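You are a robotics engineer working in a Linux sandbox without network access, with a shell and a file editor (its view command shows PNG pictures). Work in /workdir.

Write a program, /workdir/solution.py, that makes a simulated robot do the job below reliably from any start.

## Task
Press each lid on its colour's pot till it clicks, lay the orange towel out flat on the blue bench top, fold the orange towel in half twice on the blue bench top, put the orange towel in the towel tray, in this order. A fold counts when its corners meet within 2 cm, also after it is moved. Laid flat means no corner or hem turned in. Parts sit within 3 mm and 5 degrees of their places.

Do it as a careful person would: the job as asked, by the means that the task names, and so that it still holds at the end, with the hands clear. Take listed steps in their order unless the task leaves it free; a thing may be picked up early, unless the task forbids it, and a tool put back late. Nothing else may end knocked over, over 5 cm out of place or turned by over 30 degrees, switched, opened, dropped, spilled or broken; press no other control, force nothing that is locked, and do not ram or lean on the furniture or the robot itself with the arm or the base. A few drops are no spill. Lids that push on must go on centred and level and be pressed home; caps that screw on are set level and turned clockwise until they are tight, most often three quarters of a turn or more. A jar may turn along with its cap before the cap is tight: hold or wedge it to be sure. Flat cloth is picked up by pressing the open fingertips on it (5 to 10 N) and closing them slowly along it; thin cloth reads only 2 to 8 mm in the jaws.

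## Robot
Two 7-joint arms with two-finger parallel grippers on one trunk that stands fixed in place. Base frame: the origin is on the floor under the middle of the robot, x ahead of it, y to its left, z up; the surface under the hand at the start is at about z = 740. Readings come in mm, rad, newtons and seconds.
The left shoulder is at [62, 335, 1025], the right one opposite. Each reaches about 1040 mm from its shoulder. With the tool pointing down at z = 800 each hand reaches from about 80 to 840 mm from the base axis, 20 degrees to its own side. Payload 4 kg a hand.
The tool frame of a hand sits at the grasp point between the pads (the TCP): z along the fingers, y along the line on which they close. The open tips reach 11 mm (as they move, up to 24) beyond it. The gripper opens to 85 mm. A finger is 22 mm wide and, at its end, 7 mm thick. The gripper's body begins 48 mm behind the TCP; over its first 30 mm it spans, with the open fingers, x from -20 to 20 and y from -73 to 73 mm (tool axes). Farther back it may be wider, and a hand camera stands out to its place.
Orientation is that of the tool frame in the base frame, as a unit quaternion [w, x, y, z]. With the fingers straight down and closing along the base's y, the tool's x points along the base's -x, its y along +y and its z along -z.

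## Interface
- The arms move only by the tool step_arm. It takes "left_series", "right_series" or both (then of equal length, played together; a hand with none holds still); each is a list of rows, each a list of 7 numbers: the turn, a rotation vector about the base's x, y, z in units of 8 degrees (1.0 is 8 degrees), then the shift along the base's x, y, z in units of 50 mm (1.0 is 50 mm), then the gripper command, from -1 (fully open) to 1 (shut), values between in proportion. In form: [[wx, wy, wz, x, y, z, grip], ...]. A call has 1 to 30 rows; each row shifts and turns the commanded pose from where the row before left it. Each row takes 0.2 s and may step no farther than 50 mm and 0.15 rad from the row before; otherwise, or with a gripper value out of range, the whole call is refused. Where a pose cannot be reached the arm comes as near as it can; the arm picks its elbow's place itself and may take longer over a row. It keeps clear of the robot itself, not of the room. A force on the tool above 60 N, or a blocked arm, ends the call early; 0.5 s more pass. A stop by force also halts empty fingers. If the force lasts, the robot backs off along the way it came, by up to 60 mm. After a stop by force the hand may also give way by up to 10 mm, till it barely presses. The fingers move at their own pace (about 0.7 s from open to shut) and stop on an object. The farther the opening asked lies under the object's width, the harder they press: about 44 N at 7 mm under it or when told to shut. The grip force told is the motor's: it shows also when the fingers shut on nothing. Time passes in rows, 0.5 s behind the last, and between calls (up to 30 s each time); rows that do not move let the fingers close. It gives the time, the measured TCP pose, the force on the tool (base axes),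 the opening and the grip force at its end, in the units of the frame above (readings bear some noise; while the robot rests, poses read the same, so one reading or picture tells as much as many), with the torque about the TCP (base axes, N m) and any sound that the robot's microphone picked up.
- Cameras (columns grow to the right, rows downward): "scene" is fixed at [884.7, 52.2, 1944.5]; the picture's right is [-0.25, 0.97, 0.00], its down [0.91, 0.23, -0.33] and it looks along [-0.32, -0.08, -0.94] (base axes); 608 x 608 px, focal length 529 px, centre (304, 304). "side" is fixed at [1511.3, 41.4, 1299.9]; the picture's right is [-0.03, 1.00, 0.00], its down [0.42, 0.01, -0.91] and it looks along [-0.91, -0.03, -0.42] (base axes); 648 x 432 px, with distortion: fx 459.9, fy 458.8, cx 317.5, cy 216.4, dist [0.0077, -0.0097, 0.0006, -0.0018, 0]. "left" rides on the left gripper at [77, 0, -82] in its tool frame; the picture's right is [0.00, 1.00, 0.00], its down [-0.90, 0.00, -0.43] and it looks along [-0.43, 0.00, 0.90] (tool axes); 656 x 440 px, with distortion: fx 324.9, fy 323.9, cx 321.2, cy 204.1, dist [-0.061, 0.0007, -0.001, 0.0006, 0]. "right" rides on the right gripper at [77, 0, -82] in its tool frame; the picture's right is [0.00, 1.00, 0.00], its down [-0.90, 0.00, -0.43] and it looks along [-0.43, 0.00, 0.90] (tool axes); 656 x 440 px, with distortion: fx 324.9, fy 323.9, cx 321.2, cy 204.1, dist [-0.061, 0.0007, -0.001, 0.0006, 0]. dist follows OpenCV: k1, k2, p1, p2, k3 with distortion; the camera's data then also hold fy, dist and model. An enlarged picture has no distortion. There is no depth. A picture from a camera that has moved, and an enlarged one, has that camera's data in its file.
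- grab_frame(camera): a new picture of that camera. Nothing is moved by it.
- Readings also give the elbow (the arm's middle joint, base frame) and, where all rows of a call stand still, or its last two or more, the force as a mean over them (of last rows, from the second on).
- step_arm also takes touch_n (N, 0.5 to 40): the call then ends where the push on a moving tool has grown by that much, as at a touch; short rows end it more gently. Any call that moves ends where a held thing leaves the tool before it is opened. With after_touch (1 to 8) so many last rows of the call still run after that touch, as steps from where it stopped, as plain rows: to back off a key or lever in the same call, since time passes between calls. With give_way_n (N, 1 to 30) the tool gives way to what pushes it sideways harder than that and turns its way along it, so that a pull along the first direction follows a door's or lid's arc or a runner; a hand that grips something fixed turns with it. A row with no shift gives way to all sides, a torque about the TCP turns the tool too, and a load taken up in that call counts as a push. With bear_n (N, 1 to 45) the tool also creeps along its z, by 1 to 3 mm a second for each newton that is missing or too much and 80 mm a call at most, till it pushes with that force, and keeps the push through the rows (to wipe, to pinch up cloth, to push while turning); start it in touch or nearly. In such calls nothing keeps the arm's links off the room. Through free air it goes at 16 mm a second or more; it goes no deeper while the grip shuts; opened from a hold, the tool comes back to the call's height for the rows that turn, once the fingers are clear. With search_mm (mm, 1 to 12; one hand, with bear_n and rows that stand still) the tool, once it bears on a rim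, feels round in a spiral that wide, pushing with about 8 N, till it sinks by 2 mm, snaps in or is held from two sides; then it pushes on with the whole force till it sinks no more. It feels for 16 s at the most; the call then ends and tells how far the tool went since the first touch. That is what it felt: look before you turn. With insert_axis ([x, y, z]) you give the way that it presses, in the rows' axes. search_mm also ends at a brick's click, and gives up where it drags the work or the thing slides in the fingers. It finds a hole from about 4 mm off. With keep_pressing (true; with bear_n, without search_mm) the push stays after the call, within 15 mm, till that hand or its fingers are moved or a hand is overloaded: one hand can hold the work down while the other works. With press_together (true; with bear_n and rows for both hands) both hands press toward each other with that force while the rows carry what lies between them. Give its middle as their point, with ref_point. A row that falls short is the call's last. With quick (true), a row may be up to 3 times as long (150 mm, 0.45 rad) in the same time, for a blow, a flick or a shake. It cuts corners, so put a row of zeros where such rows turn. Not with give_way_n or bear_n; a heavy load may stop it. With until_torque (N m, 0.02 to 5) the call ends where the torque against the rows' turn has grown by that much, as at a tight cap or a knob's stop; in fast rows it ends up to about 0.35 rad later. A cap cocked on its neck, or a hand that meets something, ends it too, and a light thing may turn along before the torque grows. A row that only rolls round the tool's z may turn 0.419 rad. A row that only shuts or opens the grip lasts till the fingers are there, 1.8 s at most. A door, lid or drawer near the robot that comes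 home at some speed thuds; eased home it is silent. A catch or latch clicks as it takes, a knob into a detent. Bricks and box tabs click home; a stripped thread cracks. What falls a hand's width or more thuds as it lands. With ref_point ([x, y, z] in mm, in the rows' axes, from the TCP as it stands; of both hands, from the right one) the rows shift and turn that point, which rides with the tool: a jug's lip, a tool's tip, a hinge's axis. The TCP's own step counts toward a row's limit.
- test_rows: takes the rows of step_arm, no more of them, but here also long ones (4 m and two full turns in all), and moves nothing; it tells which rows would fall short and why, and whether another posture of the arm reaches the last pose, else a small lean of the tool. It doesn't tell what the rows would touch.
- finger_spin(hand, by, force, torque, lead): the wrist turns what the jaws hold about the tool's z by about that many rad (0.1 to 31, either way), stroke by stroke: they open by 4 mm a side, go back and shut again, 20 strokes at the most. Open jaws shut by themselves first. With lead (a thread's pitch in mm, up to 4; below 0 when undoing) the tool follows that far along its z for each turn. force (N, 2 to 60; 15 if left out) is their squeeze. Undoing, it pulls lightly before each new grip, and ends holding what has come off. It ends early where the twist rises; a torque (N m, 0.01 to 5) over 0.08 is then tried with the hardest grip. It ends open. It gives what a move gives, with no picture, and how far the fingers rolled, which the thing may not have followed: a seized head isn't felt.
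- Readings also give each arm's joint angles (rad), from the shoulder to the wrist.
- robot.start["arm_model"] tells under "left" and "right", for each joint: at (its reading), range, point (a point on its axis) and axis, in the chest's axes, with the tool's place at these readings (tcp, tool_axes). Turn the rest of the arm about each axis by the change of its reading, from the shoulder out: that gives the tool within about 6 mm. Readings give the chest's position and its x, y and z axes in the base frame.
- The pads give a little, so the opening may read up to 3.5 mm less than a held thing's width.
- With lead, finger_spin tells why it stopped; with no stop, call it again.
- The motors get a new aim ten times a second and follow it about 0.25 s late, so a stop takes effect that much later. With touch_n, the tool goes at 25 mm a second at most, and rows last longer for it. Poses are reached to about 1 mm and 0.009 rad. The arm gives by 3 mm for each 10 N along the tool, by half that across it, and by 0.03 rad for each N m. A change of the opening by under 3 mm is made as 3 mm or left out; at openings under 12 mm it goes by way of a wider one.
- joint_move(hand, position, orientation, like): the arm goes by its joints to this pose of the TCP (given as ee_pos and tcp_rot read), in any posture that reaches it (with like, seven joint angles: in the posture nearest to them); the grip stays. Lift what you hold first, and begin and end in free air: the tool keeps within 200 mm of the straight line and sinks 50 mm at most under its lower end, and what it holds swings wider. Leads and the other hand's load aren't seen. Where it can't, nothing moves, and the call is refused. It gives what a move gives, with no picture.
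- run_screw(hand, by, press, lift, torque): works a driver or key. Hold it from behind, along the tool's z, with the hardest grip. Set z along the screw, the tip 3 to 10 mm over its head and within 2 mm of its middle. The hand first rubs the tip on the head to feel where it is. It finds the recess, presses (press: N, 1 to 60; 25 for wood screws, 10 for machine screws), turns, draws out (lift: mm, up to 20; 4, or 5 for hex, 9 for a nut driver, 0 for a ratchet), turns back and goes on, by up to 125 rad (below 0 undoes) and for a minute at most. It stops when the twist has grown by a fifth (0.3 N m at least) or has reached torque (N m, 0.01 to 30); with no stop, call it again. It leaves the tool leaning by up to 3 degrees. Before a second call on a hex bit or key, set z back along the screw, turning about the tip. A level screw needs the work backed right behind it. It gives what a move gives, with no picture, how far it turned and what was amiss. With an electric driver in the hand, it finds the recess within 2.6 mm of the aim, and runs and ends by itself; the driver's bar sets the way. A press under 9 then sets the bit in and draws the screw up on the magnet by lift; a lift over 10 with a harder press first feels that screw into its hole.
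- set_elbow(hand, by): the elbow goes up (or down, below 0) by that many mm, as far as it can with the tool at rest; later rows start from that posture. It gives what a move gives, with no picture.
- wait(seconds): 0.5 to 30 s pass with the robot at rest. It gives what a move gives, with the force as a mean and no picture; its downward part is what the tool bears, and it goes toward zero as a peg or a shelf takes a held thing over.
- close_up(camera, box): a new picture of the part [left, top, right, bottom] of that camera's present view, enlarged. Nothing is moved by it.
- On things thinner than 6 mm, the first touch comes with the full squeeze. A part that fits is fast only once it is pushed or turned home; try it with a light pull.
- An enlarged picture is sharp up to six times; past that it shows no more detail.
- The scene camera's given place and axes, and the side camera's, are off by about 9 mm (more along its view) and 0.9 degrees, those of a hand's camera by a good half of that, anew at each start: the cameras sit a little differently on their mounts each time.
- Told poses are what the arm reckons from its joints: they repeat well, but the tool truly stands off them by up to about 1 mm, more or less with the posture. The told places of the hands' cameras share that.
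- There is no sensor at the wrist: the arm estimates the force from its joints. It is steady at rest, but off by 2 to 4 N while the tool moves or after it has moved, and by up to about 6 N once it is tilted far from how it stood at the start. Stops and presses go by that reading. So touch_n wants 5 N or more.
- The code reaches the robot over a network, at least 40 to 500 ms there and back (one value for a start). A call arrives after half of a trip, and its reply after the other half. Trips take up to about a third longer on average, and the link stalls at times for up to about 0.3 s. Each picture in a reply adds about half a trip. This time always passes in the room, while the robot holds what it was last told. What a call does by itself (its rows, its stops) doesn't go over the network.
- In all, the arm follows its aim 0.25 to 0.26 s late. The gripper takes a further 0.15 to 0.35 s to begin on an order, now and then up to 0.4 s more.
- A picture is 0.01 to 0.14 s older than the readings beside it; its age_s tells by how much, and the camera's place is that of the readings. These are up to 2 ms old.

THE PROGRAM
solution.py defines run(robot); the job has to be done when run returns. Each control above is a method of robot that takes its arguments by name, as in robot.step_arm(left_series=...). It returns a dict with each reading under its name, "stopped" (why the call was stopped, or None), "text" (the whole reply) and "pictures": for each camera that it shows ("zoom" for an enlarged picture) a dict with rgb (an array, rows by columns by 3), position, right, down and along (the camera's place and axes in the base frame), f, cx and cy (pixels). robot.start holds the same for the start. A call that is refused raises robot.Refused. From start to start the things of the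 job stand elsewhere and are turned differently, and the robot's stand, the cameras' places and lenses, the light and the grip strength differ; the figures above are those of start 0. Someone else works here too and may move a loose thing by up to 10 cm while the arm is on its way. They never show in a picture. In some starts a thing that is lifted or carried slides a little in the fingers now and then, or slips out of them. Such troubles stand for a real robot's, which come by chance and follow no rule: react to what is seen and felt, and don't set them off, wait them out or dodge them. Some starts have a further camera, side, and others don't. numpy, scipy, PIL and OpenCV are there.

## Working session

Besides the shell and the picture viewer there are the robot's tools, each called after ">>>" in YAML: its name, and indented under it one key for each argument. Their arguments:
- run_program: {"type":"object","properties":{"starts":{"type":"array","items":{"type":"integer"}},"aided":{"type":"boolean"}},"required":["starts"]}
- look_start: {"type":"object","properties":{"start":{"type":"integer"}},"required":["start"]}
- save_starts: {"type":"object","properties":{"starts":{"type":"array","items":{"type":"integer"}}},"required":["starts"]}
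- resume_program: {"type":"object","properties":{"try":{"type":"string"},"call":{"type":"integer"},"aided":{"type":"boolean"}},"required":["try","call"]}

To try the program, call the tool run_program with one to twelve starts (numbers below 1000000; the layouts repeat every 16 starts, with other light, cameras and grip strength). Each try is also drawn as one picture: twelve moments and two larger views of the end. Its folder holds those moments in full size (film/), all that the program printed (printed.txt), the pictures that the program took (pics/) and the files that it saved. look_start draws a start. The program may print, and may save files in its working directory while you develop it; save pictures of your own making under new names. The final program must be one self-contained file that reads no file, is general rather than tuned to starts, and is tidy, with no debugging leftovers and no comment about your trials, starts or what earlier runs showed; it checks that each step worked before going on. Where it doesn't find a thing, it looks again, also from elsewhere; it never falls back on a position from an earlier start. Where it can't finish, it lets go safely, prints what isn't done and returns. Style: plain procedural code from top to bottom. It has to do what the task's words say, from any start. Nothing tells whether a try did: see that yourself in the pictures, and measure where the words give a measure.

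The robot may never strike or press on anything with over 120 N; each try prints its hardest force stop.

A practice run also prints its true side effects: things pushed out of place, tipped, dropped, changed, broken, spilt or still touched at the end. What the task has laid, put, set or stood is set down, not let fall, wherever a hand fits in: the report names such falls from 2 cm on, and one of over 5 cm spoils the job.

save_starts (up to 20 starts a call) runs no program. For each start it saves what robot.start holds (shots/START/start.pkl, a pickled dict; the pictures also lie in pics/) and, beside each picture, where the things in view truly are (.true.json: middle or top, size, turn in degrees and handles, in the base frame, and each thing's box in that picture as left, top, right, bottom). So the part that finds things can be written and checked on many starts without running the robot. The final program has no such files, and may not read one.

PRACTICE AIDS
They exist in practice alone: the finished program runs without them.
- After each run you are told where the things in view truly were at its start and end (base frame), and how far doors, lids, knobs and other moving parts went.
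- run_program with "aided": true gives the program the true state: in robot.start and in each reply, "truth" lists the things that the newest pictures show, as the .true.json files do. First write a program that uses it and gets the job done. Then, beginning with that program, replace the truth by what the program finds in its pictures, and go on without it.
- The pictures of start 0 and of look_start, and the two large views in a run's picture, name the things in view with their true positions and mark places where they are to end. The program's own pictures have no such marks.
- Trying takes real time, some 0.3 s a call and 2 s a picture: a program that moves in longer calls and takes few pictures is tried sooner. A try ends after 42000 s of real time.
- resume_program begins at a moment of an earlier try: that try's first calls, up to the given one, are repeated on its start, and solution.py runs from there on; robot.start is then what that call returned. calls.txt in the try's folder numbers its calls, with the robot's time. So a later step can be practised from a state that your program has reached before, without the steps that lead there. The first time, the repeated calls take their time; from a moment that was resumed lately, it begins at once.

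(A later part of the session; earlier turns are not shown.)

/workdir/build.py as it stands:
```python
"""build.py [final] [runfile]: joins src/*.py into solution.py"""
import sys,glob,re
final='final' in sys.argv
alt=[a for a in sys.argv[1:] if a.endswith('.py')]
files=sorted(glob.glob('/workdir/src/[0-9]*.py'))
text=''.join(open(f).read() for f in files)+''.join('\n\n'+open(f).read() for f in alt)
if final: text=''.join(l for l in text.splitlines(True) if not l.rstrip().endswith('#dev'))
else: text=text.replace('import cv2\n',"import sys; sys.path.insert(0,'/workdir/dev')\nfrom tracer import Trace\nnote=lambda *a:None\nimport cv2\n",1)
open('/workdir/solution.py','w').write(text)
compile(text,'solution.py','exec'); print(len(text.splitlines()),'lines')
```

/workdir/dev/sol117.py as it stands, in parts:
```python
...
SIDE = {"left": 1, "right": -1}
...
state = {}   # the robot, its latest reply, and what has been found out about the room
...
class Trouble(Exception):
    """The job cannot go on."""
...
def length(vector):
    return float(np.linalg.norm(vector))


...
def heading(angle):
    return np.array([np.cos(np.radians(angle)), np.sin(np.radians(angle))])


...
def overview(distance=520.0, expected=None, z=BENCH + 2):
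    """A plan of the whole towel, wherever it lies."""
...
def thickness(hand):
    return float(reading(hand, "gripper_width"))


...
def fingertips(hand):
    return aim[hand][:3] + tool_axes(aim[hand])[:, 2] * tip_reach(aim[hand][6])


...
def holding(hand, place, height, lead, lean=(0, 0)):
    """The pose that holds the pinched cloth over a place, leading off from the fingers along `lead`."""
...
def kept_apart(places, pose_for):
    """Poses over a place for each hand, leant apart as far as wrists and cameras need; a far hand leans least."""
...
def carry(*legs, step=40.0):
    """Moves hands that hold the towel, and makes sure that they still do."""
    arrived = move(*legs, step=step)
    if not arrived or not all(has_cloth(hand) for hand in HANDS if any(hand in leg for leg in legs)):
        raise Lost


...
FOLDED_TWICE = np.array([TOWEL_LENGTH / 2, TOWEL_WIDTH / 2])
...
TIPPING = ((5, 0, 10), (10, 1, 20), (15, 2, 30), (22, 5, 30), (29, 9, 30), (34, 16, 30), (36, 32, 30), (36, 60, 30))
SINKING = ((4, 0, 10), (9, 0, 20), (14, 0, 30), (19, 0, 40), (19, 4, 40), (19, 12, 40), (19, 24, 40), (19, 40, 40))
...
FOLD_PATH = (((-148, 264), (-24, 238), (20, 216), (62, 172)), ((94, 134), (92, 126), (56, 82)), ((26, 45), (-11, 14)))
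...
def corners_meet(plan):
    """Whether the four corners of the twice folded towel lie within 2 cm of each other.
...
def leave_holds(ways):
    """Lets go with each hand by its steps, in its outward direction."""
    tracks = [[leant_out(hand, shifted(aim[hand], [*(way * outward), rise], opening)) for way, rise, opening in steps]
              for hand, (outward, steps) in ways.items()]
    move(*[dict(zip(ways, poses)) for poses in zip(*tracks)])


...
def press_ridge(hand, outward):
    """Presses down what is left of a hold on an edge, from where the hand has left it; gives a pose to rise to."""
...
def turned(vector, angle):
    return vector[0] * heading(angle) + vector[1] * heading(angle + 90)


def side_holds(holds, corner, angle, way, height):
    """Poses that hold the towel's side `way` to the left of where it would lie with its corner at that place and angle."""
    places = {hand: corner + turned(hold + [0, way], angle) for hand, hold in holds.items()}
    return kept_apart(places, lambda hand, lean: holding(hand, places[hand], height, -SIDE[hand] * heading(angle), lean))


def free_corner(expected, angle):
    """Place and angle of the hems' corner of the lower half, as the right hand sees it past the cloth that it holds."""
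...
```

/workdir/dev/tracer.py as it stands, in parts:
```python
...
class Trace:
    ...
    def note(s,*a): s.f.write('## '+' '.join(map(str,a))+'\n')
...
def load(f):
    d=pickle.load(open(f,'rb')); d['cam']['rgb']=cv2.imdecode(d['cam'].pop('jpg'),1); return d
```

```bash
cd /workdir && for d in src_0* src_1*; do echo "== $d $(ls $d | tr '\n' ' ')"; grep -h -A1 -E "^def (fold_again|lay_doubled|fold_.*|second.*)" $d/7*.py 2>/dev/null | grep -v '^--' | cut -c1-170; grep -h "FOLD_PATH =" $d/7*.py; done; for f in dev/exp{2[0-9],3[0-9],4[0-9],A}.py; do echo "$f: $(grep -h -E '^def ' $f | cut -d'(' -f1 | cut -c5- | tr '\n' ' ')"; done; cat src/35_bench.py | head -120
```

```text
== src_028 10_motion.py 20_seeing.py 30_lids.py 35_bench.py 40_towelsight.py 50_handling.py 60_spread.py 70_fold.py 90_run.py 
def fold_across(plan):
    """Folds the flat towel hem to hem; gives its plan."""
def fold_again(plan):
    """Folds the doubled towel side to side; gives its plan."""
== src_037 10_motion.py 20_seeing.py 30_lids.py 35_bench.py 40_towelsight.py 50_handling.py 60_spread.py 70_fold.py 90_run.py 
def fold_across(plan):
    """Folds the flat towel hem to hem; gives its plan."""
def fold_again(plan):
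    """Folds the doubled towel side to side; gives its plan."""
== src_038 10_motion.py 20_seeing.py 30_lids.py 35_bench.py 40_towelsight.py 50_handling.py 60_spread.py 70_fold.py 90_run.py 
def fold_across(plan):
    """Folds the flat towel hem to hem, with the crease away from the robot; gives its plan."""
def fold_again(plan):
    """Folds the doubled towel side to side, with the crease to the right; gives its plan."""
== src_052 10_motion.py 20_seeing.py 30_lids.py 35_bench.py 40_towelsight.py 50_handling.py 60_spread.py 70_fold.py 90_run.py 
def fold_across(plan):
    """Folds the flat towel hem to hem, with the crease away from the robot; gives its plan."""
def fold_again(plan):
    """Folds the doubled towel side to side, with the crease to the right; gives its plan."""
== src_056 10_motion.py 20_seeing.py 30_lids.py 35_bench.py 40_towelsight.py 50_handling.py 60_spread.py 70_fold.py 90_run.py 
def fold_across(plan):
    """Folds the flat towel hem to hem, with the crease away from the robot; gives its plan."""
def fold_again(plan):
    """Folds the doubled towel side to side, with the crease to the right; gives its plan."""
== src_064 10_motion.py 20_seeing.py 30_lids.py 35_bench.py 40_towelsight.py 50_handling.py 60_spread.py 70_fold.py 90_run.py 
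def fold_across(plan):
    """Folds the flat towel hem to hem, with the crease away from the robot; gives its plan."""
def fold_again(plan):
    """Folds the doubled towel side to side, with the crease to the right; gives its plan."""
== src_067 10_motion.py 20_seeing.py 30_lids.py 35_bench.py 40_towelsight.py 50_handling.py 60_spread.py 70_fold.py 90_run.py 
def fold_across(plan):
    """Folds the flat towel hem to hem, with the crease away from the robot; gives its plan."""
def fold_again(plan):
    """Folds the doubled towel side to side, with the crease to the left; gives its plan."""
== src_079 10_motion.py 20_seeing.py 30_lids.py 35_bench.py 40_towelsight.py 50_handling.py 60_spread.py 70_fold.py 90_run.py 
def fold_across(plan):
    """Folds the flat towel hem to hem, with the crease away from the robot; gives its plan."""
def lay_doubled(holds, start, start_angle):
    """Lays the hanging towel's lower half down to the left, then comes back and puts the held corners on the free ones."""
def fold_again(plan):
    """Folds the doubled towel side to side, with the crease to the left; gives its plan."""
== src_080 10_motion.py 20_seeing.py 30_lids.py 35_bench.py 40_towelsight.py 50_handling.py 60_spread.py 70_fold.py 90_run.py 
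def fold_across(plan):
    """Folds the flat towel hem to hem, with the crease away from the robot; gives its plan."""
def lay_doubled(holds, start, start_angle):
    """Lays the hanging towel's lower half down to the left, then comes back and puts the held corners on the free ones."""
def fold_again(plan):
    """Folds the doubled towel side to side, with the crease to the left; gives its plan."""
== src_095 10_motion.py 20_seeing.py 30_lids.py 35_bench.py 40_towelsight.py 50_handling.py 60_spread.py 70_fold.py 90_run.py 
def fold_across(plan):
    """Folds the flat towel hem to hem, with the crease away from the robot; gives its plan."""
def lay_doubled(holds, start, start_angle):
    """Lays the hanging towel's lower half down to the left, then comes back and puts the held corners on the free ones."""
def fold_again(plan):
    """Folds the doubled towel side to side, with the crease to the left; gives its plan."""
FOLD_PATH = (((-148, 264, 11), (-24, 238, 11), (20, 216, 11), (62, 172, 11)), ((94, 134, 11), (92, 126, 10), (56, 82, 6)),
== src_097 10_motion.py 20_seeing.py 30_lids.py 35_bench.py 40_towelsight.py 50_handling.py 60_spread.py 70_fold.py 90_run.py 
def fold_across(plan):
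    """Folds the flat towel hem to hem, with the crease away from the robot; gives its plan."""
def lay_doubled(holds, start, start_angle):
    """Lays the hanging towel's lower half down to the left, then comes back and puts the held corners on the free ones."""
def fold_again(plan):
    """Folds the doubled towel side to side, with the crease to the left; gives its plan."""
FOLD_PATH = (((-148, 264, 11), (-24, 238, 11), (20, 216, 11), (62, 172, 11)), ((94, 134, 11), (92, 126, 10), (56, 82, 6)),
== src_108 10_motion.py 20_seeing.py 30_lids.py 35_bench.py 40_towelsight.py 50_handling.py 60_spread.py 70_fold.py 90_run.py 
def fold_across(plan):
    """Folds the flat towel hem to hem, with the crease away from the robot; gives its plan."""
def lay_doubled(holds, start, start_angle):
    """Lays the hanging towel's lower half down to the left, then comes back and puts the held corners on the free ones."""
def fold_again(plan):
    """Folds the doubled towel side to side, with the crease to the left; gives its plan."""
FOLD_PATH = (((-148, 264, 11), (-24, 238, 11), (20, 216, 11), (62, 172, 11)), ((94, 134, 11), (92, 126, 10), (56, 82, 6)),
== src_112 10_motion.py 20_seeing.py 30_lids.py 35_bench.py 40_towelsight.py 50_handling.py 60_spread.py 70_fold.py 90_run.py 
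def fold_across(plan):
    """Folds the flat towel hem to hem, with the crease away from the robot; gives its plan."""
def lay_doubled(holds, start, start_angle):
    """Lays the hanging towel's lower half down to the left, then comes back and puts the held corners on the free ones."""
def fold_again(plan):
    """Folds the doubled towel side to side, with the crease to the left; gives its plan."""
FOLD_PATH = (((-148, 264, 11), (-24, 238, 11), (20, 216, 11), (62, 172, 11)), ((94, 134, 11), (92, 126, 10), (56, 82, 6)),
== src_113 10_motion.py 20_seeing.py 30_lids.py 35_bench.py 40_towelsight.py 50_handling.py 60_spread.py 70_fold.py 90_run.py 
def fold_across(plan):
    """Folds the flat towel hem to hem, with the crease away from the robot; gives its plan."""
def lay_doubled(holds, start, start_angle):
    """Lays the hanging towel's lower half down to the left, then comes back and puts the held corners on the free ones."""
def fold_again(plan):
    """Folds the doubled towel side to side, with the crease to the left; gives its plan."""
FOLD_PATH = (((-148, 264, 11), (-24, 238, 11), (20, 216, 11), (62, 172, 11)), ((94, 134, 11), (92, 126, 10), (56, 82, 6)),
== src_114 10_motion.py 20_seeing.py 30_lids.py 35_bench.py 40_towelsight.py 50_handling.py 60_spread.py 70_fold.py 90_run.py 
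def fold_across(plan):
    """Folds the flat towel hem to hem, with the crease away from the robot; gives its plan."""
def lay_doubled(holds, start, start_angle):
    """Lays the hanging towel's lower half down to the left, then comes back and puts the held corners on the free ones."""
def fold_again(plan):
    """Folds the doubled towel side to side, with the crease to the left; gives its plan."""
FOLD_PATH = (((-148, 264), (-24, 238), (20, 216), (62, 172)), ((94, 134), (92, 126), (56, 82)), ((26, 42), (-11, 9)))
== src_116 10_motion.py 20_seeing.py 30_lids.py 35_bench.py 40_towelsight.py 50_handling.py 60_spread.py 70_fold.py 90_run.py 
def fold_across(plan):
    """Folds the flat towel hem to hem, with the crease away from the robot; gives its plan."""
def lay_doubled(holds, start, start_angle):
    """Lays the hanging towel's lower half down to the left, then comes back and puts the held corners on the free ones."""
def fold_again(plan):
    """Folds the doubled towel side to side, with the crease to the left; gives its plan."""
FOLD_PATH = (((-148, 264), (-24, 238), (20, 216), (62, 172)), ((94, 134), (92, 126), (56, 82)), ((23, 45), (-14, 14)))
== src_117 10_motion.py 20_seeing.py 30_lids.py 35_bench.py 40_towelsight.py 50_handling.py 60_spread.py 70_fold.py 90_run.py 
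def fold_across(plan):
    """Folds the flat towel hem to hem, with the crease away from the robot; gives its plan."""
def lay_doubled(holds, start, start_angle):
    """Lays the hanging towel's lower half down to the left, then comes back and puts the held corners on the free ones."""
def fold_again(plan):
    """Folds the doubled towel side to side, with the crease to the left; gives its plan."""
FOLD_PATH = (((-148, 264), (-24, 238), (20, 216), (62, 172)), ((94, 134), (92, 126), (56, 82)), ((26, 45), (-11, 14)))
dev/exp20.py: log go run 
dev/exp21.py: report run 
dev/exp22.py: log run 
dev/exp23.py: wg weak run 
dev/exp24.py: log run 
dev/exp25.py: log run 
dev/exp26.py: lg sweep_pose run 
dev/exp27.py: lg sweep_pose run 
dev/exp28.py: lg report run 
dev/exp29.py: lg report run 
dev/exp30.py: run 
dev/exp31.py: run 
dev/exp32.py: lz run 
dev/exp33.py: lz grip lay run 
dev/exp34.py: lz grip sz two run 
dev/exp35.py: lz grip sz two run 
dev/exp36.py: lz cl trial run 
dev/exp37.py: lg report P run 
dev/exp38.py: lz cl trial run 
dev/exp39.py: lg report name_corners side_holds zm lay lay_doubled run 
dev/exp40.py: lg report name_corners zm run 
dev/exp41.py: lg report name_corners zm run 
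dev/exp42.py: lg report name_corners zm carry run 
dev/exp43.py: 
dev/exp44.py: report move fold_across holds2 lay_doubled put_in_tray 
dev/exp45.py: report move fold_across holds2 lay_doubled put_in_tray spread_towel 
dev/expA.py: run 


# ---------------------------------------------------------------- the free strip of bench

TRAY_RIM, TRAY_HALF = BENCH + 35, np.array([150.0, 120.0])
RACK_HALF = np.array([152.0, 30.0])
PLAN_ORIGIN, PLAN_SHAPE = np.array([150, -650]), (900, 1400)


def disc_kernel(radius):
    return cv2.getStructuringElement(cv2.MORPH_ELLIPSE, (2 * radius + 1, 2 * radius + 1))


def look_down(hand, place, distance):
    """A view from straight above a place, its long side along x and the fingers out of the way."""
    park(OTHER[hand])
    target = place + [0, SIDE[hand] * distance / 10]
    return look(hand, target, BENCH, distance, -SIDE[hand] * 90 - bearing(hand, target))


def redrawn(view, z):
    """The level z of a view as seen from above at 1 mm a cell, rows along x and columns along y."""
    rows, columns = (size // 5 for size in PLAN_SHAPE)
    cells = np.stack(np.mgrid[:rows, :columns], -1) * 5 + 2 + PLAN_ORIGIN
    pixels = to_pixels(view, np.dstack([cells, np.full((rows, columns), z)])).reshape(rows, columns, 2)
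    return cv2.remap(view["rgb"], cv2.resize(pixels.astype(np.float32), PLAN_SHAPE[::-1]), None, cv2.INTER_LINEAR)


def largest_outline(mask, least_area):
    """The places round the largest patch of a redrawn view."""
    return max(outlines(mask, least_area), key=cv2.contourArea, default=np.zeros((0, 2)))[:, ::-1] + 1.0 * PLAN_ORIGIN


def box_round(points):
    """Centre, long axis (pointing ahead) and sizes of the smallest rectangle round some points."""
    centre, sizes, angle = cv2.minAreaRect(points.astype(np.float32))
    return np.array(centre), heading(wrap(angle + 90 * (sizes[0] < sizes[1]), 180)), np.sort(sizes)[::-1]


def tones(rgb):
    """How much bluer and how much lighter than the bench each cell is."""
    red, green, blue = np.moveaxis(np.log(rgb + 0.02), -1, 0)
    lit = rgb.max(-1) > 0.2
    bench = lit & (np.abs(blue - red - np.percentile((blue - red)[lit], 75)) < 0.08)
    return blue - red - np.median((blue - red)[bench]), green - np.median(green[bench])


def find_tray(spots):
    """Looks down on these spots till it has the white tray squarely below the camera."""
    for distance in (520, 440):
        for spot in spots:
            for _ in range(3):
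                blueness, lightness = tones(redrawn(look_down("left", spot, distance), TRAY_RIM))
                white = (np.abs(blueness + 0.39) < 0.31) & (lightness > np.maximum(-0.05, 0.2 + blueness))
                outline = largest_outline(cv2.morphologyEx(white.astype(np.uint8), cv2.MORPH_OPEN, disc_kernel(1)), 15000)
                if len(outline) == 0:
                    break
                centre, along, sizes = box_round(outline)
                note('tray', np.round(centre), round(angle_of(along)), np.round(sizes))  #dev
                if length(centre - spot) < 100 and np.abs(sizes - 2 * TRAY_HALF).max() < 14:
                    state["tray"] = (centre, along, TRAY_HALF)
                    return
                spot = centre
    raise Trouble("the tray was not found")


def find_near_edge():
    """Where the blue of the bench begins, coming from the robot."""
    for back in (60, 140, 0):
        spot = np.array([state["rack"][0][0] - back, state["middle"]])
        blueness, lightness = tones(redrawn(look_down("left", spot, 480), BENCH))
        column = int(spot[1] - PLAN_ORIGIN[1])
        blue = ((np.abs(blueness) < 0.14) & (lightness > -0.5))[:, column - 150:column + 50].mean(1) > 0.6
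        first = np.argmax(np.convolve(blue, np.ones(12), "valid") == 12)
        if 0 < first < state["rack"][0][0] - RACK_HALF[0] - PLAN_ORIGIN[0] + 10:
            return float(PLAN_ORIGIN[0] + first)
    raise Trouble("the bench's edge was not found")


def tray_spots():
    return [state["rack"][0] + offset for offset in ((70, 660), (70, 900), (300, 660), (70, 420), (300, 900))]


def find_free_strip():
    """Finds the strip between the pots' rack and the tray, and the bench's near edge."""
    pots = np.array(list(state["pots"].values()))
    state["rack"] = (pots.mean(0), np.linalg.svd(pots - pots.mean(0))[2][0], RACK_HALF)
    find_tray(tray_spots())
    bounds = [centre[1] + way * (half @ np.abs(along[::-1]))
              for (centre, along, half), way in ((state["rack"], 1), (state["tray"], -1))]
    state["middle"], state["half width"] = np.mean(bounds), np.ptp(bounds) / 2
    state["near"] = find_near_edge()
    note('strip', state['near'], np.round(bounds))  #dev


def strip_place(depth, aside=0.0):
    """A place on the free strip, that far in from the near edge."""
    return np.array([state["near"] + depth, state["middle"] + aside])


def outside(box, place):
    """How far a place is outside the rack or the tray; below 0 inside."""
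    centre, along, half_sizes = state[box]
    beyond = np.abs([(place - centre) @ along, (place - centre) @ left_of(along)]) - half_sizes
    return length(np.maximum(beyond, 0)) + min(beyond.max(), 0)


def room_at(place):
    """How far a place is from the rack, the tray's walls and the near edge."""
    return min(place[0] - state["near"] + 12, outside("rack", place), abs(outside("tray", place) + 3) - 3)
```

```bash
cd /workdir && python3 dev/fold2stat.py '11[3-6]_*' | cut -c1-150 | head -150
```

```text
156@262 B-T (  9  -2  -2) b-t (  1  -2  -3)
   276 eased w 8.1 T (-12   0 -22) B ( -5   1 -25)
   293 eased w 5.1 T ( -9  -0  -6) B (-14   2 -26)
   336 hang  w 3.9 T (  6  -2  -8) B ( -0  -2 -29) b-t (  3  -5  -3)
   343 down  w 3.9 T (  4  -1 -10) B ( -6  -2 -29) b ( -8 -37 -29) t (-12 -25 -34)
   351 end         T (-12 -31 -18) B (-11 -31 -31) b ( -6 -44 -31) t (-12 -32 -34) MOST 19
158@252 B-T (  5  -1  -2) b-t (  7  -1  -5)
   264 eased w 4.3 T (-14   0 -19) B ( -6   2 -25)
   307 hang  w 4.1 T ( -2  -3 -24) B (  6  -5 -27) b-t (  7  -9  -9)
   314 down  w 4.1 T ( -9  -2 -22) B ( -1  -2 -28) b ( -2 -36 -32) t (-13 -21 -35)
   322 end         T ( -9 -34 -32) B ( -2 -34 -33) b ( -2 -38 -35) t (-13 -23 -35) MOST 19
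159@297 B-T (  6  -1  -4) b-t (  4  -3  -1)
   308 eased w 4.0 T (-14   1 -19) B ( -8   2 -25)
   351 hang  w 3.5 T ( -4  -1 -22) B (  5  -3 -26) b-t (  2  -1   2)
   358 down  w 3.5 T ( -9  -1 -21) B ( -1  -1 -27) b (-11 -32 -31) t (-14 -27 -34)
   366 end         T (-12 -36 -31) B ( -6 -34 -31) b (-10 -37 -34) t (-13 -32 -34) MOST 8
160@243 B-T (  5  -6  -3) b-t (  3  -3  -1)
   257 eased w 9.7 T (-11  -3 -12) B ( -8  -0 -26)
   276 eased w 7.9 T (-11  -2 -22) B (-14  -1 -25)
   295 eased w 5.8 T (-13   0 -20) B (-18   0 -24)
   338 hang  w 4.3 T ( -1  -2 -23) B ( -3  -2 -28) b-t (  6  -9   1)
   345 down  w 4.3 T ( -8  -3 -22) B (-11  -3 -26) b ( -6 -32 -18) t (-12 -18 -34)
   353 end         T ( -3 -37 -27) B (-11 -37 -28) b ( -6 -47 -23) t (-10 -31 -34) MOST 20
161@266 B-T (  2   1  -2) b-t (  3  -1  -1)
   278 eased w 4.4 T (-12   0 -19) B (-10   1 -24)
   321 hang  w 4.0 T ( -6  -0 -21) B ( -2  -2 -28) b-t (  2  -7  -5)
   328 down  w 4.0 T ( -8  -1 -21) B ( -3  -2 -28) b ( -4 -33 -29) t ( -8 -19 -34)
   339 end         T (104 -100 -34) B (  5 -57 -31) b (  4 -61 -33) t ( -3 -47 -34) MOST 119
162@249 B-T (  2   5  -8) b-t (  1   3  -2)
   260 eased w 2.5 T ( -5   1  -8) B ( -8 -31 -55)
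   276 eased w 3.6 T (-11   1 -18) B ( -8   2 -24)
   295 eased w 7.2 T (-11  -1 -21) B (-12   0 -25)
   324 eased w 3.6 T (-10   0 -13) B (-10   2 -25)
   340 eased w 3.2 T (-17   0 -10) B (-20   2 -24)
   357 eased w 4.0 T (-19   1 -17) B (-21   3 -24)
   400 hang  w 3.6 T (-12   0 -22) B (-10  -1 -30) b-t (-38 -54 -47)
   407 down  w 3.6 T (-14  -2 -21) B (-13  -2 -29) b ( -9 -35 -35) t ( 25  93 -35)
   415 end         T (-15 -37 -34) B (-16 -29 -35) b ( -8 -39 -35) t ( 24  91 -35) MOST 134
163@274 B-T (  2  -4   0) b-t (  5   3   0)
   286 eased w 3.1 T ( -4   0 -12) B ( -5   1 -26)
   329 hang  w 3.1 T (  1  -1 -12) B (  5  -3 -26) b-t ( 34   4 -33)
   336 down  w 3.1 T ( -1  -0 -12) B (  3  -1 -26) b (-10 -26 -29) t (-44  28 -33)
   344 end         T ( -3 -35 -33) B ( -3 -13 -31) b (-11 -28 -31) t (-44  28 -33) MOST 75
165@254 B-T (  6   2  -2) b-t (  4   0  -2)
   265 eased w 4.8 T (-13   0 -22) B ( -7   1 -25)
   308 hang  w 4.5 T ( -2  -2 -23) B (  8  -3 -25) b-t (  9   7  -7)
   315 down  w 4.5 T ( -8  -1 -22) B (  2  -1 -26) b (  0 -38 -29) t (-12 -23 -34)
   323 end         T ( -6 -40 -34) B (  4 -12 -31) b ( 10 -43 -33) t ( -8 -30 -34) MOST 32
166@296 B-T (  4  -1  -3) b-t (  5  -2  -4)
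   307 eased w 3.9 T ( -8   0 -18) B ( -6   0 -25)
   350 hang  w 3.9 T ( -0  -2 -19) B (  4  -4 -25) b-t (  5   1  -2)
   357 down  w 3.9 T ( -4  -2 -18) B ( -1  -2 -26) b ( -8 -32 -34) t (-14 -26 -34)
   365 end         T ( -9 -36 -32) B ( -1 -36 -31) b ( -7 -36 -34) t (-13 -30 -34) MOST 14
167@263 B-T (  3   2  -2) b-t (  4  -1  -1)
   274 eased w 3.5 T (-14   1 -18) B (-12   2 -24)
   317 hang  w 3.2 T ( -4  -1 -23) B ( -0  -2 -29) b-t ( -5 -13   0)
   324 down  w 3.2 T ( -8  -0 -22) B ( -5  -1 -29) b (-13 -30 -30) t (-15 -22 -34)
   332 end         T (-17 -25 -29) B (-13 -26 -30) b (-14 -33 -32) t (-16 -24 -34) MOST 9
168@257 B-T (  7   0  -2) b-t (  5  -2  -2)
   269 eased w 3.7 T (-10   2 -19) B ( -5   3 -26)
   275 hang  w 3.7 T ( -0  -1 -21) B (  6  -1 -25) b-t (  6   0   0)
   283 down  w 3.7 T ( -5  -2 -20) B (  1  -0 -26) b ( 19 -31 -31) t ( -3 -28 -34)
   291 end         T (  3 -37 -29) B ( 10 -32 -30) b ( 22 -35 -32) t (  0 -32 -34) MOST 22
169@248 B-T (  1  -5  -1) b-t (  3  -1  -2)
   259 eased w 4.8 T (-12   0 -17) B (-10   1 -24)
   265 hang  w 4.8 T ( -4  -2 -21) B (  1  -2 -26) b-t (  1  -6   1)
   273 down  w 4.8 T ( -7  -4 -20) B ( -2  -2 -26) b (  2 -33 -29) t ( -3 -27 -34)
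   281 end         T ( -6 -33 -32) B ( -1 -34 -33) b (  3 -38 -34) t ( -3 -31 -34) MOST 10
169@384 B-T (  4  -1  -1) b-t (  0  -3  -3)
   395 eased w 4.8 T (-13   0 -15) B ( -9   2 -20)
   416 hang  w 4.4 T ( -6  -2 -20) B (  0  -2 -23) b-t (  5  -3  -2)
   424 down  w 4.8 T ( -9  -3 -19) B ( -4  -2 -23) b (  0 -38 -30) t ( -4 -34 -35)
   432 end         T ( -7 -38 -32) B ( -1 -38 -33) b (  0 -43 -35) t ( -5 -37 -35) MOST 9
170@279 B-T (  2  -1  -1) b-t (  4   1  -2)
   291 eased w 3.9 T (-10   1 -18) B ( -8   2 -25)
   297 hang  w 3.9 T ( -0  -2 -20) B (  4  -2 -26) b-t ( 10 -11  -5)
   305 down  w 3.9 T ( -5  -2 -19) B ( -2  -2 -26) b (  3 -34 -31) t ( -8 -20 -34)
   313 end         T ( -2 -27 -33) B (  5 -13 -31) b (  9 -37 -32) t ( -4 -24 -34) MOST 24
170@484 B-T (  4  -8  -1) b-t (  6  -4  -7)
   496 eased w 3.3 T ( -3   0 -14) B ( -7   1 -26)
   517 hang  w 3.3 T (  4  -2 -14) B (  5  -3 -26) b-t ( 12   3   1)
   525 down  w 3.3 T (  0  -2 -14) B ( -1  -2 -26) b (  2 -30 -27) t ( -8 -20 -34)
   533 end         T (  4 -24 -30) B ( -2  -4 -30) b (  0 -32 -26) t ( -7 -20 -34) MOST 28
171@293 B-T (  5   9  -1) b-t (  6   2   0)
   305 eased w 3.7 T (-12   1 -19) B ( -0   1 -16)
   311 hang  w 3.7 T ( -4  -1 -23) B (  5  -1 -15) b-t ( -1   4 -12)
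   319 down  w 3.7 T ( -7  -3 -22) B (  3   0 -15) b (  3 -33 -34) t ( -4 -12 -33)
   327 end         T (  5 -37 -32) B (  9 -19 -30) b (  5 -37 -34) t ( -2 -15 -33) MOST 23
171@540 B-T (  5   7  -3) b-t (  4   5   0)
   552 eased w 2.2 T (  5   0  -9) B (  1   0 -31)
   558 hang  w 2.2 T (  8  -1  -7) B (  8  -3 -26) b-t ( 37   2 -33)
   566 down  w 2.2 T (  7   1  -8) B (  1  -1 -27) b ( -7 -32 -34) t (-33  32 -17)
   574 end         T (  8 -31 -25) B ( -2  -3 -32) b ( -7 -32 -34) t (-32  32 -17) MOST 75
172@245 B-T (  9  -6   0) b-t (  3  -5  -4)
   259 eased w 7.9 T (-11  -0 -22) B ( -7  -0 -25)
   279 eased w 10.4 T (-16  -3 -12) B (-12  -0 -26)
   299 eased w 7.6 T (-15  -4 -12) B (-12   2 -27)
   305 hang  w 7.6 T ( -9  -7 -17) B (  1  -2 -30) b-t (  9  -4  -7)
   313 down  w 7.2 T ( -9  -9 -14) B ( -6  -4 -29) b (  7 -30 -30) t ( -3 -21 -34)
   321 end         T ( -5 -29 -30) B (  2 -27 -34) b ( 10 -30 -34) t ( -2 -22 -34) MOST 16
172@448 B-T (  7  -3  -6) b-t (  3  -7  -1)
   462 eased w 11.2 T ( -9  -5  -6) B (-15 -22 -56)
   479 eased w 4.0 T ( -8  -1  -9) B (-12   0 -13)
   500 hang  w 4.0 T ( -3  -2 -11) B ( -4  -2 -16) b-t ( 13  -3  -2)
   508 down  w 4.0 T ( -5  -2 -10) B ( -8  -4 -14) b ( 15 -44 -32) t ( -9 -28 -34)
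   516 end         T (  7 -40 -28) B ( -0 -36 -34) b ( 17 -48 -34) t ( -8 -32 -34) MOST 30
173@463 B-T (  3 -19  -1) b-t (-17 -18   8)
   477 eased w 3.0 T (-12   0  -7) B (-10   1 -24)
   483 hang  w 2.7 T ( -7  -1 -12) B (  3  -2 -25) b-t (-22  10  17)
   491 down  w 2.7 T ( -8  -3 -11) B ( -1  -2 -26) b (  0 -19 -34) t ( 17 -25 -31)
   499 end         T (  1 -21 -30) B (  7 -32 -34) b ( -2 -19 -34) t ( 16 -26 -34) MOST 19
174@256 B-T (  5  -3  -1) b-t (  5  -2  -4)
   267 eased w 3.6 T ( -8   1 -17) B ( -4   2 -25)
   273 hang  w 3.6 T ( -1  -2 -19) B (  6  -1 -25) b-t (  5  -3  -2)
   281 down  w 3.6 T ( -4  -2 -18) B (  1  -1 -26) b (  5 -33 -32) t ( -3 -27 -34)
   289 end         T (  5 -40 -28) B (  9 -38 -30) b (  4 -37 -32) t ( -3 -31 -34) MOST 14
174@473 B-T (  5  -2  -7) b-t ( -6   6 -17)
   487 eased w 4.0 T (-10   0 -18) B ( -6   1 -25)
   508 hang  w 4.0 T ( -1  -2 -22) B (  5  -2 -27) b-t (  6 -28 -12)
   516 down  w 4.0 T ( -6  -3 -21) B ( -1  -1 -27) b (  2 -35 -34) t (  3 -20 -34)
   524 end         T ( -7 -27 -25) B ( -3 -27 -31) b (  1 -36 -34) t (  3 -21 -34) MOST 15
176@245 B-T (  3   0  -7) b-t (  2  -3  -1)
   257 eased w 4.0 T (-10   1 -18) B ( -5   1 -24)
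   263 hang  w 4.0 T ( -2  -2 -21) B (  4  -2 -23) b-t (  2 -21  -3)
   271 down  w 4.0 T ( -5  -2 -20) B (  0  -2 -24) b (  3 -35 -34) t ( -7 -16 -32)
   279 end         T (  3 -31 -31) B (  5 -32 -32) b (  4 -37 -34) t ( -5 -18 -33) MOST 21
177@245 B-T (  2   1  -4) b-t (  3   1  -1)
   256 eased w 4.5 T (-11   0 -18) B ( -9   2 -25)
   262 hang  w 4.5 T ( -6  -1 -20) B ( -2  -1 -26) b-t (  6   0 -10)
   270 down  w 4.5 T ( -6  -4 -20) B ( -3  -2 -26) b (  3 -31 -32) t ( -9   3 -34)
   278 end         T ( 14 -36 -34) B (  6 -34 -32) b (  6 -34 -34) t ( -7   1 -34) MOST 43
177@396 B-T (  3   4   0) b-t (  3   3  -1)
   408 eased w 2.4 T (-13   3 -24) B ( -5 -31 -55)
   425 eased w 3.2 T (-15   2 -10) B ( -9   2 -24)
   446 hang  w 3.2 T (-13   0 -14) B ( -2  -1 -26) b-t ( 14 -10 -13)
   454 down  w 3.2 T (-13  -4 -13) B ( -3  -2 -26) b (  2 -36 -30) t (-10 -14 -34)
   462 end         T (  2 -38 -33) B (  3 -35 -32) b (  5 -41 -34) t ( -8 -19 -34) MOST 26
178@303 B-T (  3  -1  -2) b-t (  0  -3  -2)
   314 eased w 3.0 T ( -7  -0   4) B (  4   1  -6)
   320 hang  w 3.0 T ( -8   1   1) B (  5  -0  -5) b-t (  7 -29   3)
   328 down  w 2.7 T ( -8  -1   2) B (  5   1  -5) b ( -3 -30 -32) t ( -2 -27 -33)
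   336 end         T ( -7 -26 -17) B (  6 -26 -17) b ( -3 -30 -32) t ( -2 -28 -33) MOST 18
178@493 B-T (  4   1  -3) b-t ( -1  -2  -1)
   505 eased w 5.3 T (-10   0 -20) B ( -6   0 -25)
   526 hang  w 4.9 T ( -4  -2 -22) B (  3  -2 -26) b-t (  1  -2  -2)
   534 down  w 4.9 T ( -6  -3 -23) B (  2  -2 -28) b ( -3 -33 -34) t ( -5 -27 -34)
   542 end         T ( -8 -30 -28) B ( -2 -32 -30) b ( -3 -35 -33) t ( -5 -29 -34) MOST 9
179@276 B-T (  5   1   0) b-t (  6   4  -2)
   288 eased w 2.9 T ( -5   1 -11) B ( -4   2 -24)
   294 hang  w 2.9 T ( -1  -0 -12) B (  3  -1 -24) b-t ( 12 -17   5)
```

```bash
cd /workdir && python3 - <<'E'
import glob,re,collections,os
D=collections.defaultdict(list)
for run in sorted(glob.glob('runs/11[2-7]_*')):
    s=int(run.split('start')[1])
    if os.path.exists(run+'/trace.txt'):
        t=0;t0=None
        for l in open(run+'/trace.txt'):
            m=re.search(r' t=([\d.]+) real=(\d+)',l)
            if m: t=float(m[1]); r=int(m[2])
            if l.startswith('## strip'): t0=t; r0=r; st=l[8:].strip()
            if l.startswith('## STAGE flat'): D[s%16].append((s,round(t0),round(t-t0),r0,r-r0)); break
        else: D[s%16].append((s,t0,None))
    else:
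        p=open(run+'/printed.txt').read()
        m=re.search(r'(\d+) s  The towel lies flat',p)
        D[s%16].append((s,'tot',m and int(m[1])))
for k in sorted(D): print(k,D[k])
E
grep -h '## strip' runs/11[4-6]_*/trace.txt | sort | uniq | head -40; sed -n 1,200p src/30_lids.py | grep -n "def \|state\[" ; python3 -c "
import pickle,glob
f=sorted(glob.glob('/workdir/runs/116_*/shot_*.pkl'))[0]
d=pickle.load(open(f,'rb'))
for t in d['truth']: print({k:v for k,v in t.items() if k!='box'})
"; cat runs/117_start204/printed.txt | head -20
```

```text
0 [(144, 222, 166, 169, 503), (160, 234, 187, 170, 582), (176, 230, 183, 178, 518), (208, 'tot', 514)]
1 [(161, 250, 161, 188, 466), (177, 262, 192, 201, 576), (209, 'tot', 406)]
2 [(146, 317, 101, 258, 255), (162, 265, 97, 212, 256), (178, 217, 278, 173, 594), (210, 'tot', 370)]
3 [(163, 262, 173, 201, 522), (179, 247, 197, 194, 530), (211, 'tot', 684)]
4 [(164, 261, 330, 190, 1023), (180, 265, 396, 273, 1758)]
5 [(165, 240, 180, 172, 513), (181, 252, 186, 264, 825)]
6 [(150, 285, 286, 213, 972), (166, 212, 280, 157, 876), (182, 242, 359, 255, 1271)]
7 [(151, 298, 176, 229, 408), (167, 227, 164, 165, 500), (183, 276, 163, 309, 750)]
8 [(152, 228, 183, 173, 490), (168, 226, 178, 182, 501), (168, None, None), (184, 227, 188, 249, 806), (200, 'tot', 487)]
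9 [(153, 220, 294, 173, 813), (169, 207, 177, 161, 535), (185, 199, 154, 222, 676), (201, 'tot', 387)]
10 [(138, 252, 176, 187, 490), (170, 250, 176, 194, 589), (186, 273, 418, 312, 1629), (202, 'tot', 531)]
11 [(139, 218, 301, 169, 875), (155, 215, 311, 157, 932), (171, 205, 278, 166, 912), (171, None, None), (187, 234, 211, 253, 941), (203, 'tot', 518)]
12 [(140, 327, 197, 241, 575), (156, 251, 180, 180, 530), (172, 261, 188, 213, 594), (188, 257.6, None), (204, 'tot', 353)]
13 [(141, 246, 293, 187, 815), (157, 241, 347, 168, 1038), (173, 213, 721, 168, 2293), (189, 255.3, None), (205, 'tot', 674)]
14 [(158, 221, 189, 159, 528), (174, 229, 173, 179, 494), (190, 257, 196, 276, 786), (206, 'tot', 478)]
15 [(143, 228, 180, 169, 508), (159, 261, 197, 200, 613), (175, None, None), (175, None, None), (191, 213, 171, 225, 734), (207, 'tot', 437)]
## strip 219.0 [-221.  233.]
## strip 219.0 [-370.   85.]
## strip 220.0 [-370.   84.]
## strip 269.0 [-270.  261.]
## strip 270.0 [-319.  217.]
## strip 271.0 [-320.  211.]
## strip 271.0 [-368.  129.]
## strip 272.0 [-320.  166.]
## strip 273.0 [-370.  126.]
## strip 274.0 [-269.  206.]
## strip 319.0 [-221.  282.]
## strip 320.0 [-370.  166.]
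## strip 321.0 [-219.  269.]
## strip 321.0 [-319.  186.]
## strip 321.0 [-372.  196.]
## strip 322.0 [-269.  210.]
## strip 322.0 [-371.  196.]
## strip 370.0 [-322.  133.]
## strip 370.0 [-420.   23.]
## strip 370.0 [-421.   23.]
## strip 371.0 [-319.  128.]
## strip 371.0 [-320.  128.]
## strip 371.0 [-321.  126.]
12:def discs(view, colour, z, radius, tolerance):
23:def ring(place, radius, z):
27:def open_pots(view, colour):
29:    def saturation(centre, radius):
36:def lid_at(view, colour, place):
41:def nearest(places, to, within):
46:def note_lids(view):
51:            if all(length(centre - pot) > 45 for pot in state["pots"].values()):
53:    state["lids"].update(seen)
57:def find_pots():
58:    pots = state["pots"]
70:def calibrate(hand, viewpoints):
76:    pots = np.array([state["pots"][colour] for colour in colours])
89:    def misfit(guess):
101:    state["pots"] = dict(zip(colours, pots + best[6:].reshape(-1, 2)))
104:def survey():
118:def find_lid(colour):
120:    spots = [state["lids"].pop(colour)] if colour in state["lids"] else []
128:def lid_grip(colour):
133:    lid = state["lids"][colour]
134:    pots = np.array(list(state["pots"].values()))
137:    others = [(place, LID_RADIUS, 42) for name, place in state["lids"].items() if name != colour]
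156:def holds_lid():
160:def pick_lid(colour):
162:    if colour not in state["lids"]:
165:        expected = state["lids"][colour]
170:        if length(state["lids"][colour] - expected) > 15:
173:        note('lid', colour, np.round(state['lids'][colour], 1), np.round(grip, 1))  #dev
175:        if lid_at(snap("right"), colour, state["lids"][colour]):
189:def bring_lid(colour, grip):
191:    lid, pot = state["lids"][colour], state["pots"][colour]
{'name': 'red pot lid', 'centre': [694.0, -304.0, 746.0], 'size': [49.0, 49.0, 12.0], 'yaw': -39.0, 'tilt': 0, 'foot_top_z': [740.0, 752.0]}
{'name': 'yellow pot lid', 'centre': [335.0, -465.0, 746.0], 'size': [49.0, 49.0, 12.0], 'yaw': -63.0, 'tilt': 0, 'foot_top_z': [740.0, 752.0]}
{'name': 'green pot lid', 'centre': [338.0, -373.0, 746.0], 'size': [49.0, 49.0, 12.0], 'yaw': -167.0, 'tilt': 0, 'foot_top_z': [740.0, 752.0]}
{'name': 'purple pot lid', 'centre': [452.0, -411.0, 746.0], 'size': [49.0, 49.0, 12.0], 'yaw': 47.0, 'tilt': 0, 'foot_top_z': [740.0, 752.0]}
{'name': 'orange towel', 'centre': [583.0, -15.0, 757.0], 'corners': [[681.0, -51.0, 751.0], [598.0, 140.0, 753.0], [499.0, 68.0, 753.0], [527.0, -107.0, 769.0]], 'top_z': 799.0, 'own_corners': [[570.0, -38.0, 741.0], [593.0, -122.0, 756.0], [676.0, -27.0, 741.0], [590.0, 126.0, 741.0]], 'lies_open': 0.28}
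{'name': 'blue bench top', 'top': [630.0, 0.0, 740.0], 'size': [1380.0, 700.0], 'yaw': -90.0}
{'name': 'tray', 'top': [594.0, 427.0, 744.0], 'size': [234.0, 294.0], 'yaw': -110.0}
{'name': 'towel tray', 'centre': [594.0, 427.0, 757.0], 'size': [240.0, 300.0, 35.0], 'yaw': -110.0, 'tilt': 0, 'foot_top_z': [740.0, 775.0]}
  102 s  The red lid has clicked onto its pot.
  129 s  The yellow lid has clicked onto its pot.
  155 s  The green lid has clicked onto its pot.
  182 s  The purple lid has clicked onto its pot.
  353 s  The towel lies flat.
  459 s  The towel is folded twice, and its corners meet.
  501 s  The lids are on, and the towel lies folded in the tray.
```

```bash
cd /workdir && cat > dev/expC.py <<'E'
TOWEL_TIME = 300
TWO_HEMS = 0
ENDS = 440
def own():
    for t in state['reply'].get('truth', []):
        if t['name'] == 'orange towel': state['own'] = np.array(t['own_corners']) - [0, 0, 740]
    return state['own']
_move=move
def move(*a,**k):
    if state['reply']['time']>state.get('deadline',1e9)-TOWEL_TIME+ENDS+45 or (state['reply']['time']>state.get('deadline',1e9)+10 and 'names' not in state):
        state['deadline']=1e9; raise Trouble('hard stop')
    r=_move(*a,**k); own(); return r
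_fa=fold_across
def fold_across(plan):
    top=set(np.argsort(own()[:,0])[:2]); plan=_fa(plan); o=own()
    R=set(np.argsort(o[:,1])[:2]); state['names']=dict(T=(R&top).pop(),B=(R-top).pop(),t=(top-R).pop(),b=({0,1,2,3}-R-top).pop())
    zl('fold1'); return plan
def zl(*tag):
    o=own(); n=state['names']
    note('Z',*tag,'|',np.round([*(o[n['t']]-o[n['b']]),*(o[n['b']]-[*fingertips('right')[:2],0]),*(o[n['T']]-o[n['B']]),thickness('right'),thickness('left')],1).tolist())
def gen(holds, corner, way, h, dz=0, ds=0, dx=0, dy=0, angle=0):
    span=holds['left'][0]-holds['right'][0]
    short=span-np.sqrt(span**2-dz**2-dy**2)
    off={'left':np.array([ds+dx-short,way+dy/2]),'right':np.array([dx,way-dy/2])}
    hh={'left':h+max(dz,0)*0.7+min(dz,0)*0.3,'right':h-max(dz,0)*0.3-min(dz,0)*0.7}
    places={k:corner+turned(v+off[k],angle) for k,v in holds.items()}
    return kept_apart(places, lambda hand, lean: holding(hand, places[hand], hh[hand], -SIDE[hand]*heading(angle), lean))
BASE=FOLD_PATH[0]
SOFT=((-148,264),(-103,238),(-63,216),(-13,172))
VAR={'base':(BASE,{}),
 'long':(SOFT+((47,110),(84,60),(170,60)),{}),
 'mid':(SOFT+((25,130),(115,130)),{}),
 'steep':(((-70,264),(-25,238),(15,216),(62,172)),{}),
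 'Lhigh':(BASE,dict(dz=40)),'Rhigh':(BASE,dict(dz=-35)),
 'taut':(BASE,dict(ds=6)),'slack':(BASE,dict(ds=-18)),
 'hemlead':(BASE,dict(dy=-50)),'creaselead':(BASE,dict(dy=50)),
 'fast':(BASE,{}),'xplus':(BASE,{}),'xminus':(BASE,{}),
 'light':(((-148,264),(-110,238),(-75,200),(45,200),(62,172)),{})}
def hang(holds,corner,name):
    path,k=VAR[name]
    here=fingertips('right')[1]-corner[1]-holds['right'][1]
    carry(gen(holds,corner,here-40,230),gen(holds,corner,min(here-80,-40),290),gen(holds,corner,path[0][0],290,**k,dx={'xminus':40}.get(name,0)),{'rows':3},step=32)
def lay(holds,corner,name):
    path,k=VAR[name]; zl(name,'hang')
    dx=lambda w:{'xplus':(w+148)/210*70,'xminus':40-(w+148)/210*70}.get(name,0)
    carry(*[gen(holds,corner,*s,**k,dx=dx(s[0])) for s in path],step=45 if name=='fast' else 16)
    zl(name,'laid')
def come_back(holds,name,all_the_way):
    b=own()[state['names']['b']][:2]
    corner,angle=free_corner(b,12 if name=='base' else 3)
    carry(*[side_holds(holds,corner,angle,*s) for s in ((FOLD_PATH[1]) if name!='long' else ((150,102),(110,126),(56,82)))],step=16)
    zl(name,'back')
    if all_the_way:
        corner,angle=free_corner(corner,angle)
        carry(*[side_holds(holds,corner,angle,*s) for s in FOLD_PATH[2]],step=16)
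        zl(name,'down')
    return corner,angle
def lay_doubled(holds,start,start_angle):
    corner=np.array([start[0],state['middle']-17]); way=-148
    carry(*[side_holds(holds,start+part*(corner+[0,way]-start),(1-part)*start_angle,0,40+part*242) for part in np.linspace(0.2,1,5)],{'rows':3},step=30)
    rest=['mid','steep','Lhigh','Rhigh','taut','slack','hemlead','creaselead','fast','xplus','xminus','light','base']
    seed=int(abs(state['robot'].start['pictures']['scene']['position'][0])*10)
    order=['base','long']+[rest[i] for i in np.random.default_rng(seed).permutation(len(rest))]+['base','long','mid']*3
    end=state['deadline']-TOWEL_TIME+ENDS
    for i,name in enumerate(order):
        if i and state['reply']['time']>end-20: break
        if i: hang(holds,corner,name)
        lay(holds,corner,name)
        if name in('long','mid'): come_back(holds,name,False)
        elif name in('base','Lhigh','hemlead'): free_corner(own()[state['names']['b']][:2],12)
    hang(holds,corner,'long'); lay(holds,corner,'long'); corner,angle=come_back(holds,'long',True)
    leave_holds({"right": (heading(angle - 90), SINKING)})
    above = press_ridge("right", heading(angle - 90))
    leave_holds({"left": (heading(angle), TIPPING)})
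    move({"right": above}, step=20)
    zl('long','end'); o=own(); note('MOST',round(max(length(u-v) for u in o for v in o)))
    corners_meet(overview(400, corner + turned(FOLDED_TWICE / 2, angle)))
    raise Trouble('done')
E
python3 build.py dev/expC.py && ls dev/dry*.py && sed -n 1,60p dev/dry2.py
```

```text
1830 lines
dev/dry.py
dev/dry2.py
"""crash check of the folds on stored pictures with a robot that does as told"""
import sys,traceback,glob; sys.path.insert(0,'/workdir/dev')
from viz import *
from solution import *
def fake_move(*legs,step=45,**o):
    for leg in legs:
        for h in HANDS:
            if h in leg: aim[h]=leg[h].copy(); assert aim[h].shape==(7,) and np.isfinite(aim[h]).all(); (within_reach(h,aim[h]) or print('   far',h,np.round(aim[h])))
    state['reply']['time']+=3
    return True
s.move=fake_move; s.thickness=lambda h:5.5; s.reading=lambda h,n:30; s.side_view=lambda:0; s.raise_elbow=lambda h:0; s.report=lambda t:0; s.note=lambda *a:None; s.find_tray=lambda x:0
def setup():
    state.update({'half width':283},near=321.,middle=-86.,twist={},reply={'time':0},deadline=150,rack=(np.array([520.,-400]),heading(0),RACK_HALF),tray=(np.array([592.,329]),heading(-5),TRAY_HALF))
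    for h in HANDS: aim[h]=rest_pose(h)
for f,fn in (('038_start105/shot_228',fold_across),('038_start105/shot_248',fold_again),(sorted(glob.glob('/workdir/runs/078_start105/shot_*'))[2][14:-4],put_in_tray)):
    v=shot(f'/workdir/runs/{f}.pkl'); s.snap=lambda h:v; setup()
    try: fn(plan_of(v)); print(f,'ok')
    except (Lost,Trouble) as e: print(f,type(e).__name__,traceback.format_exc().split('\n')[-4:-2])
```

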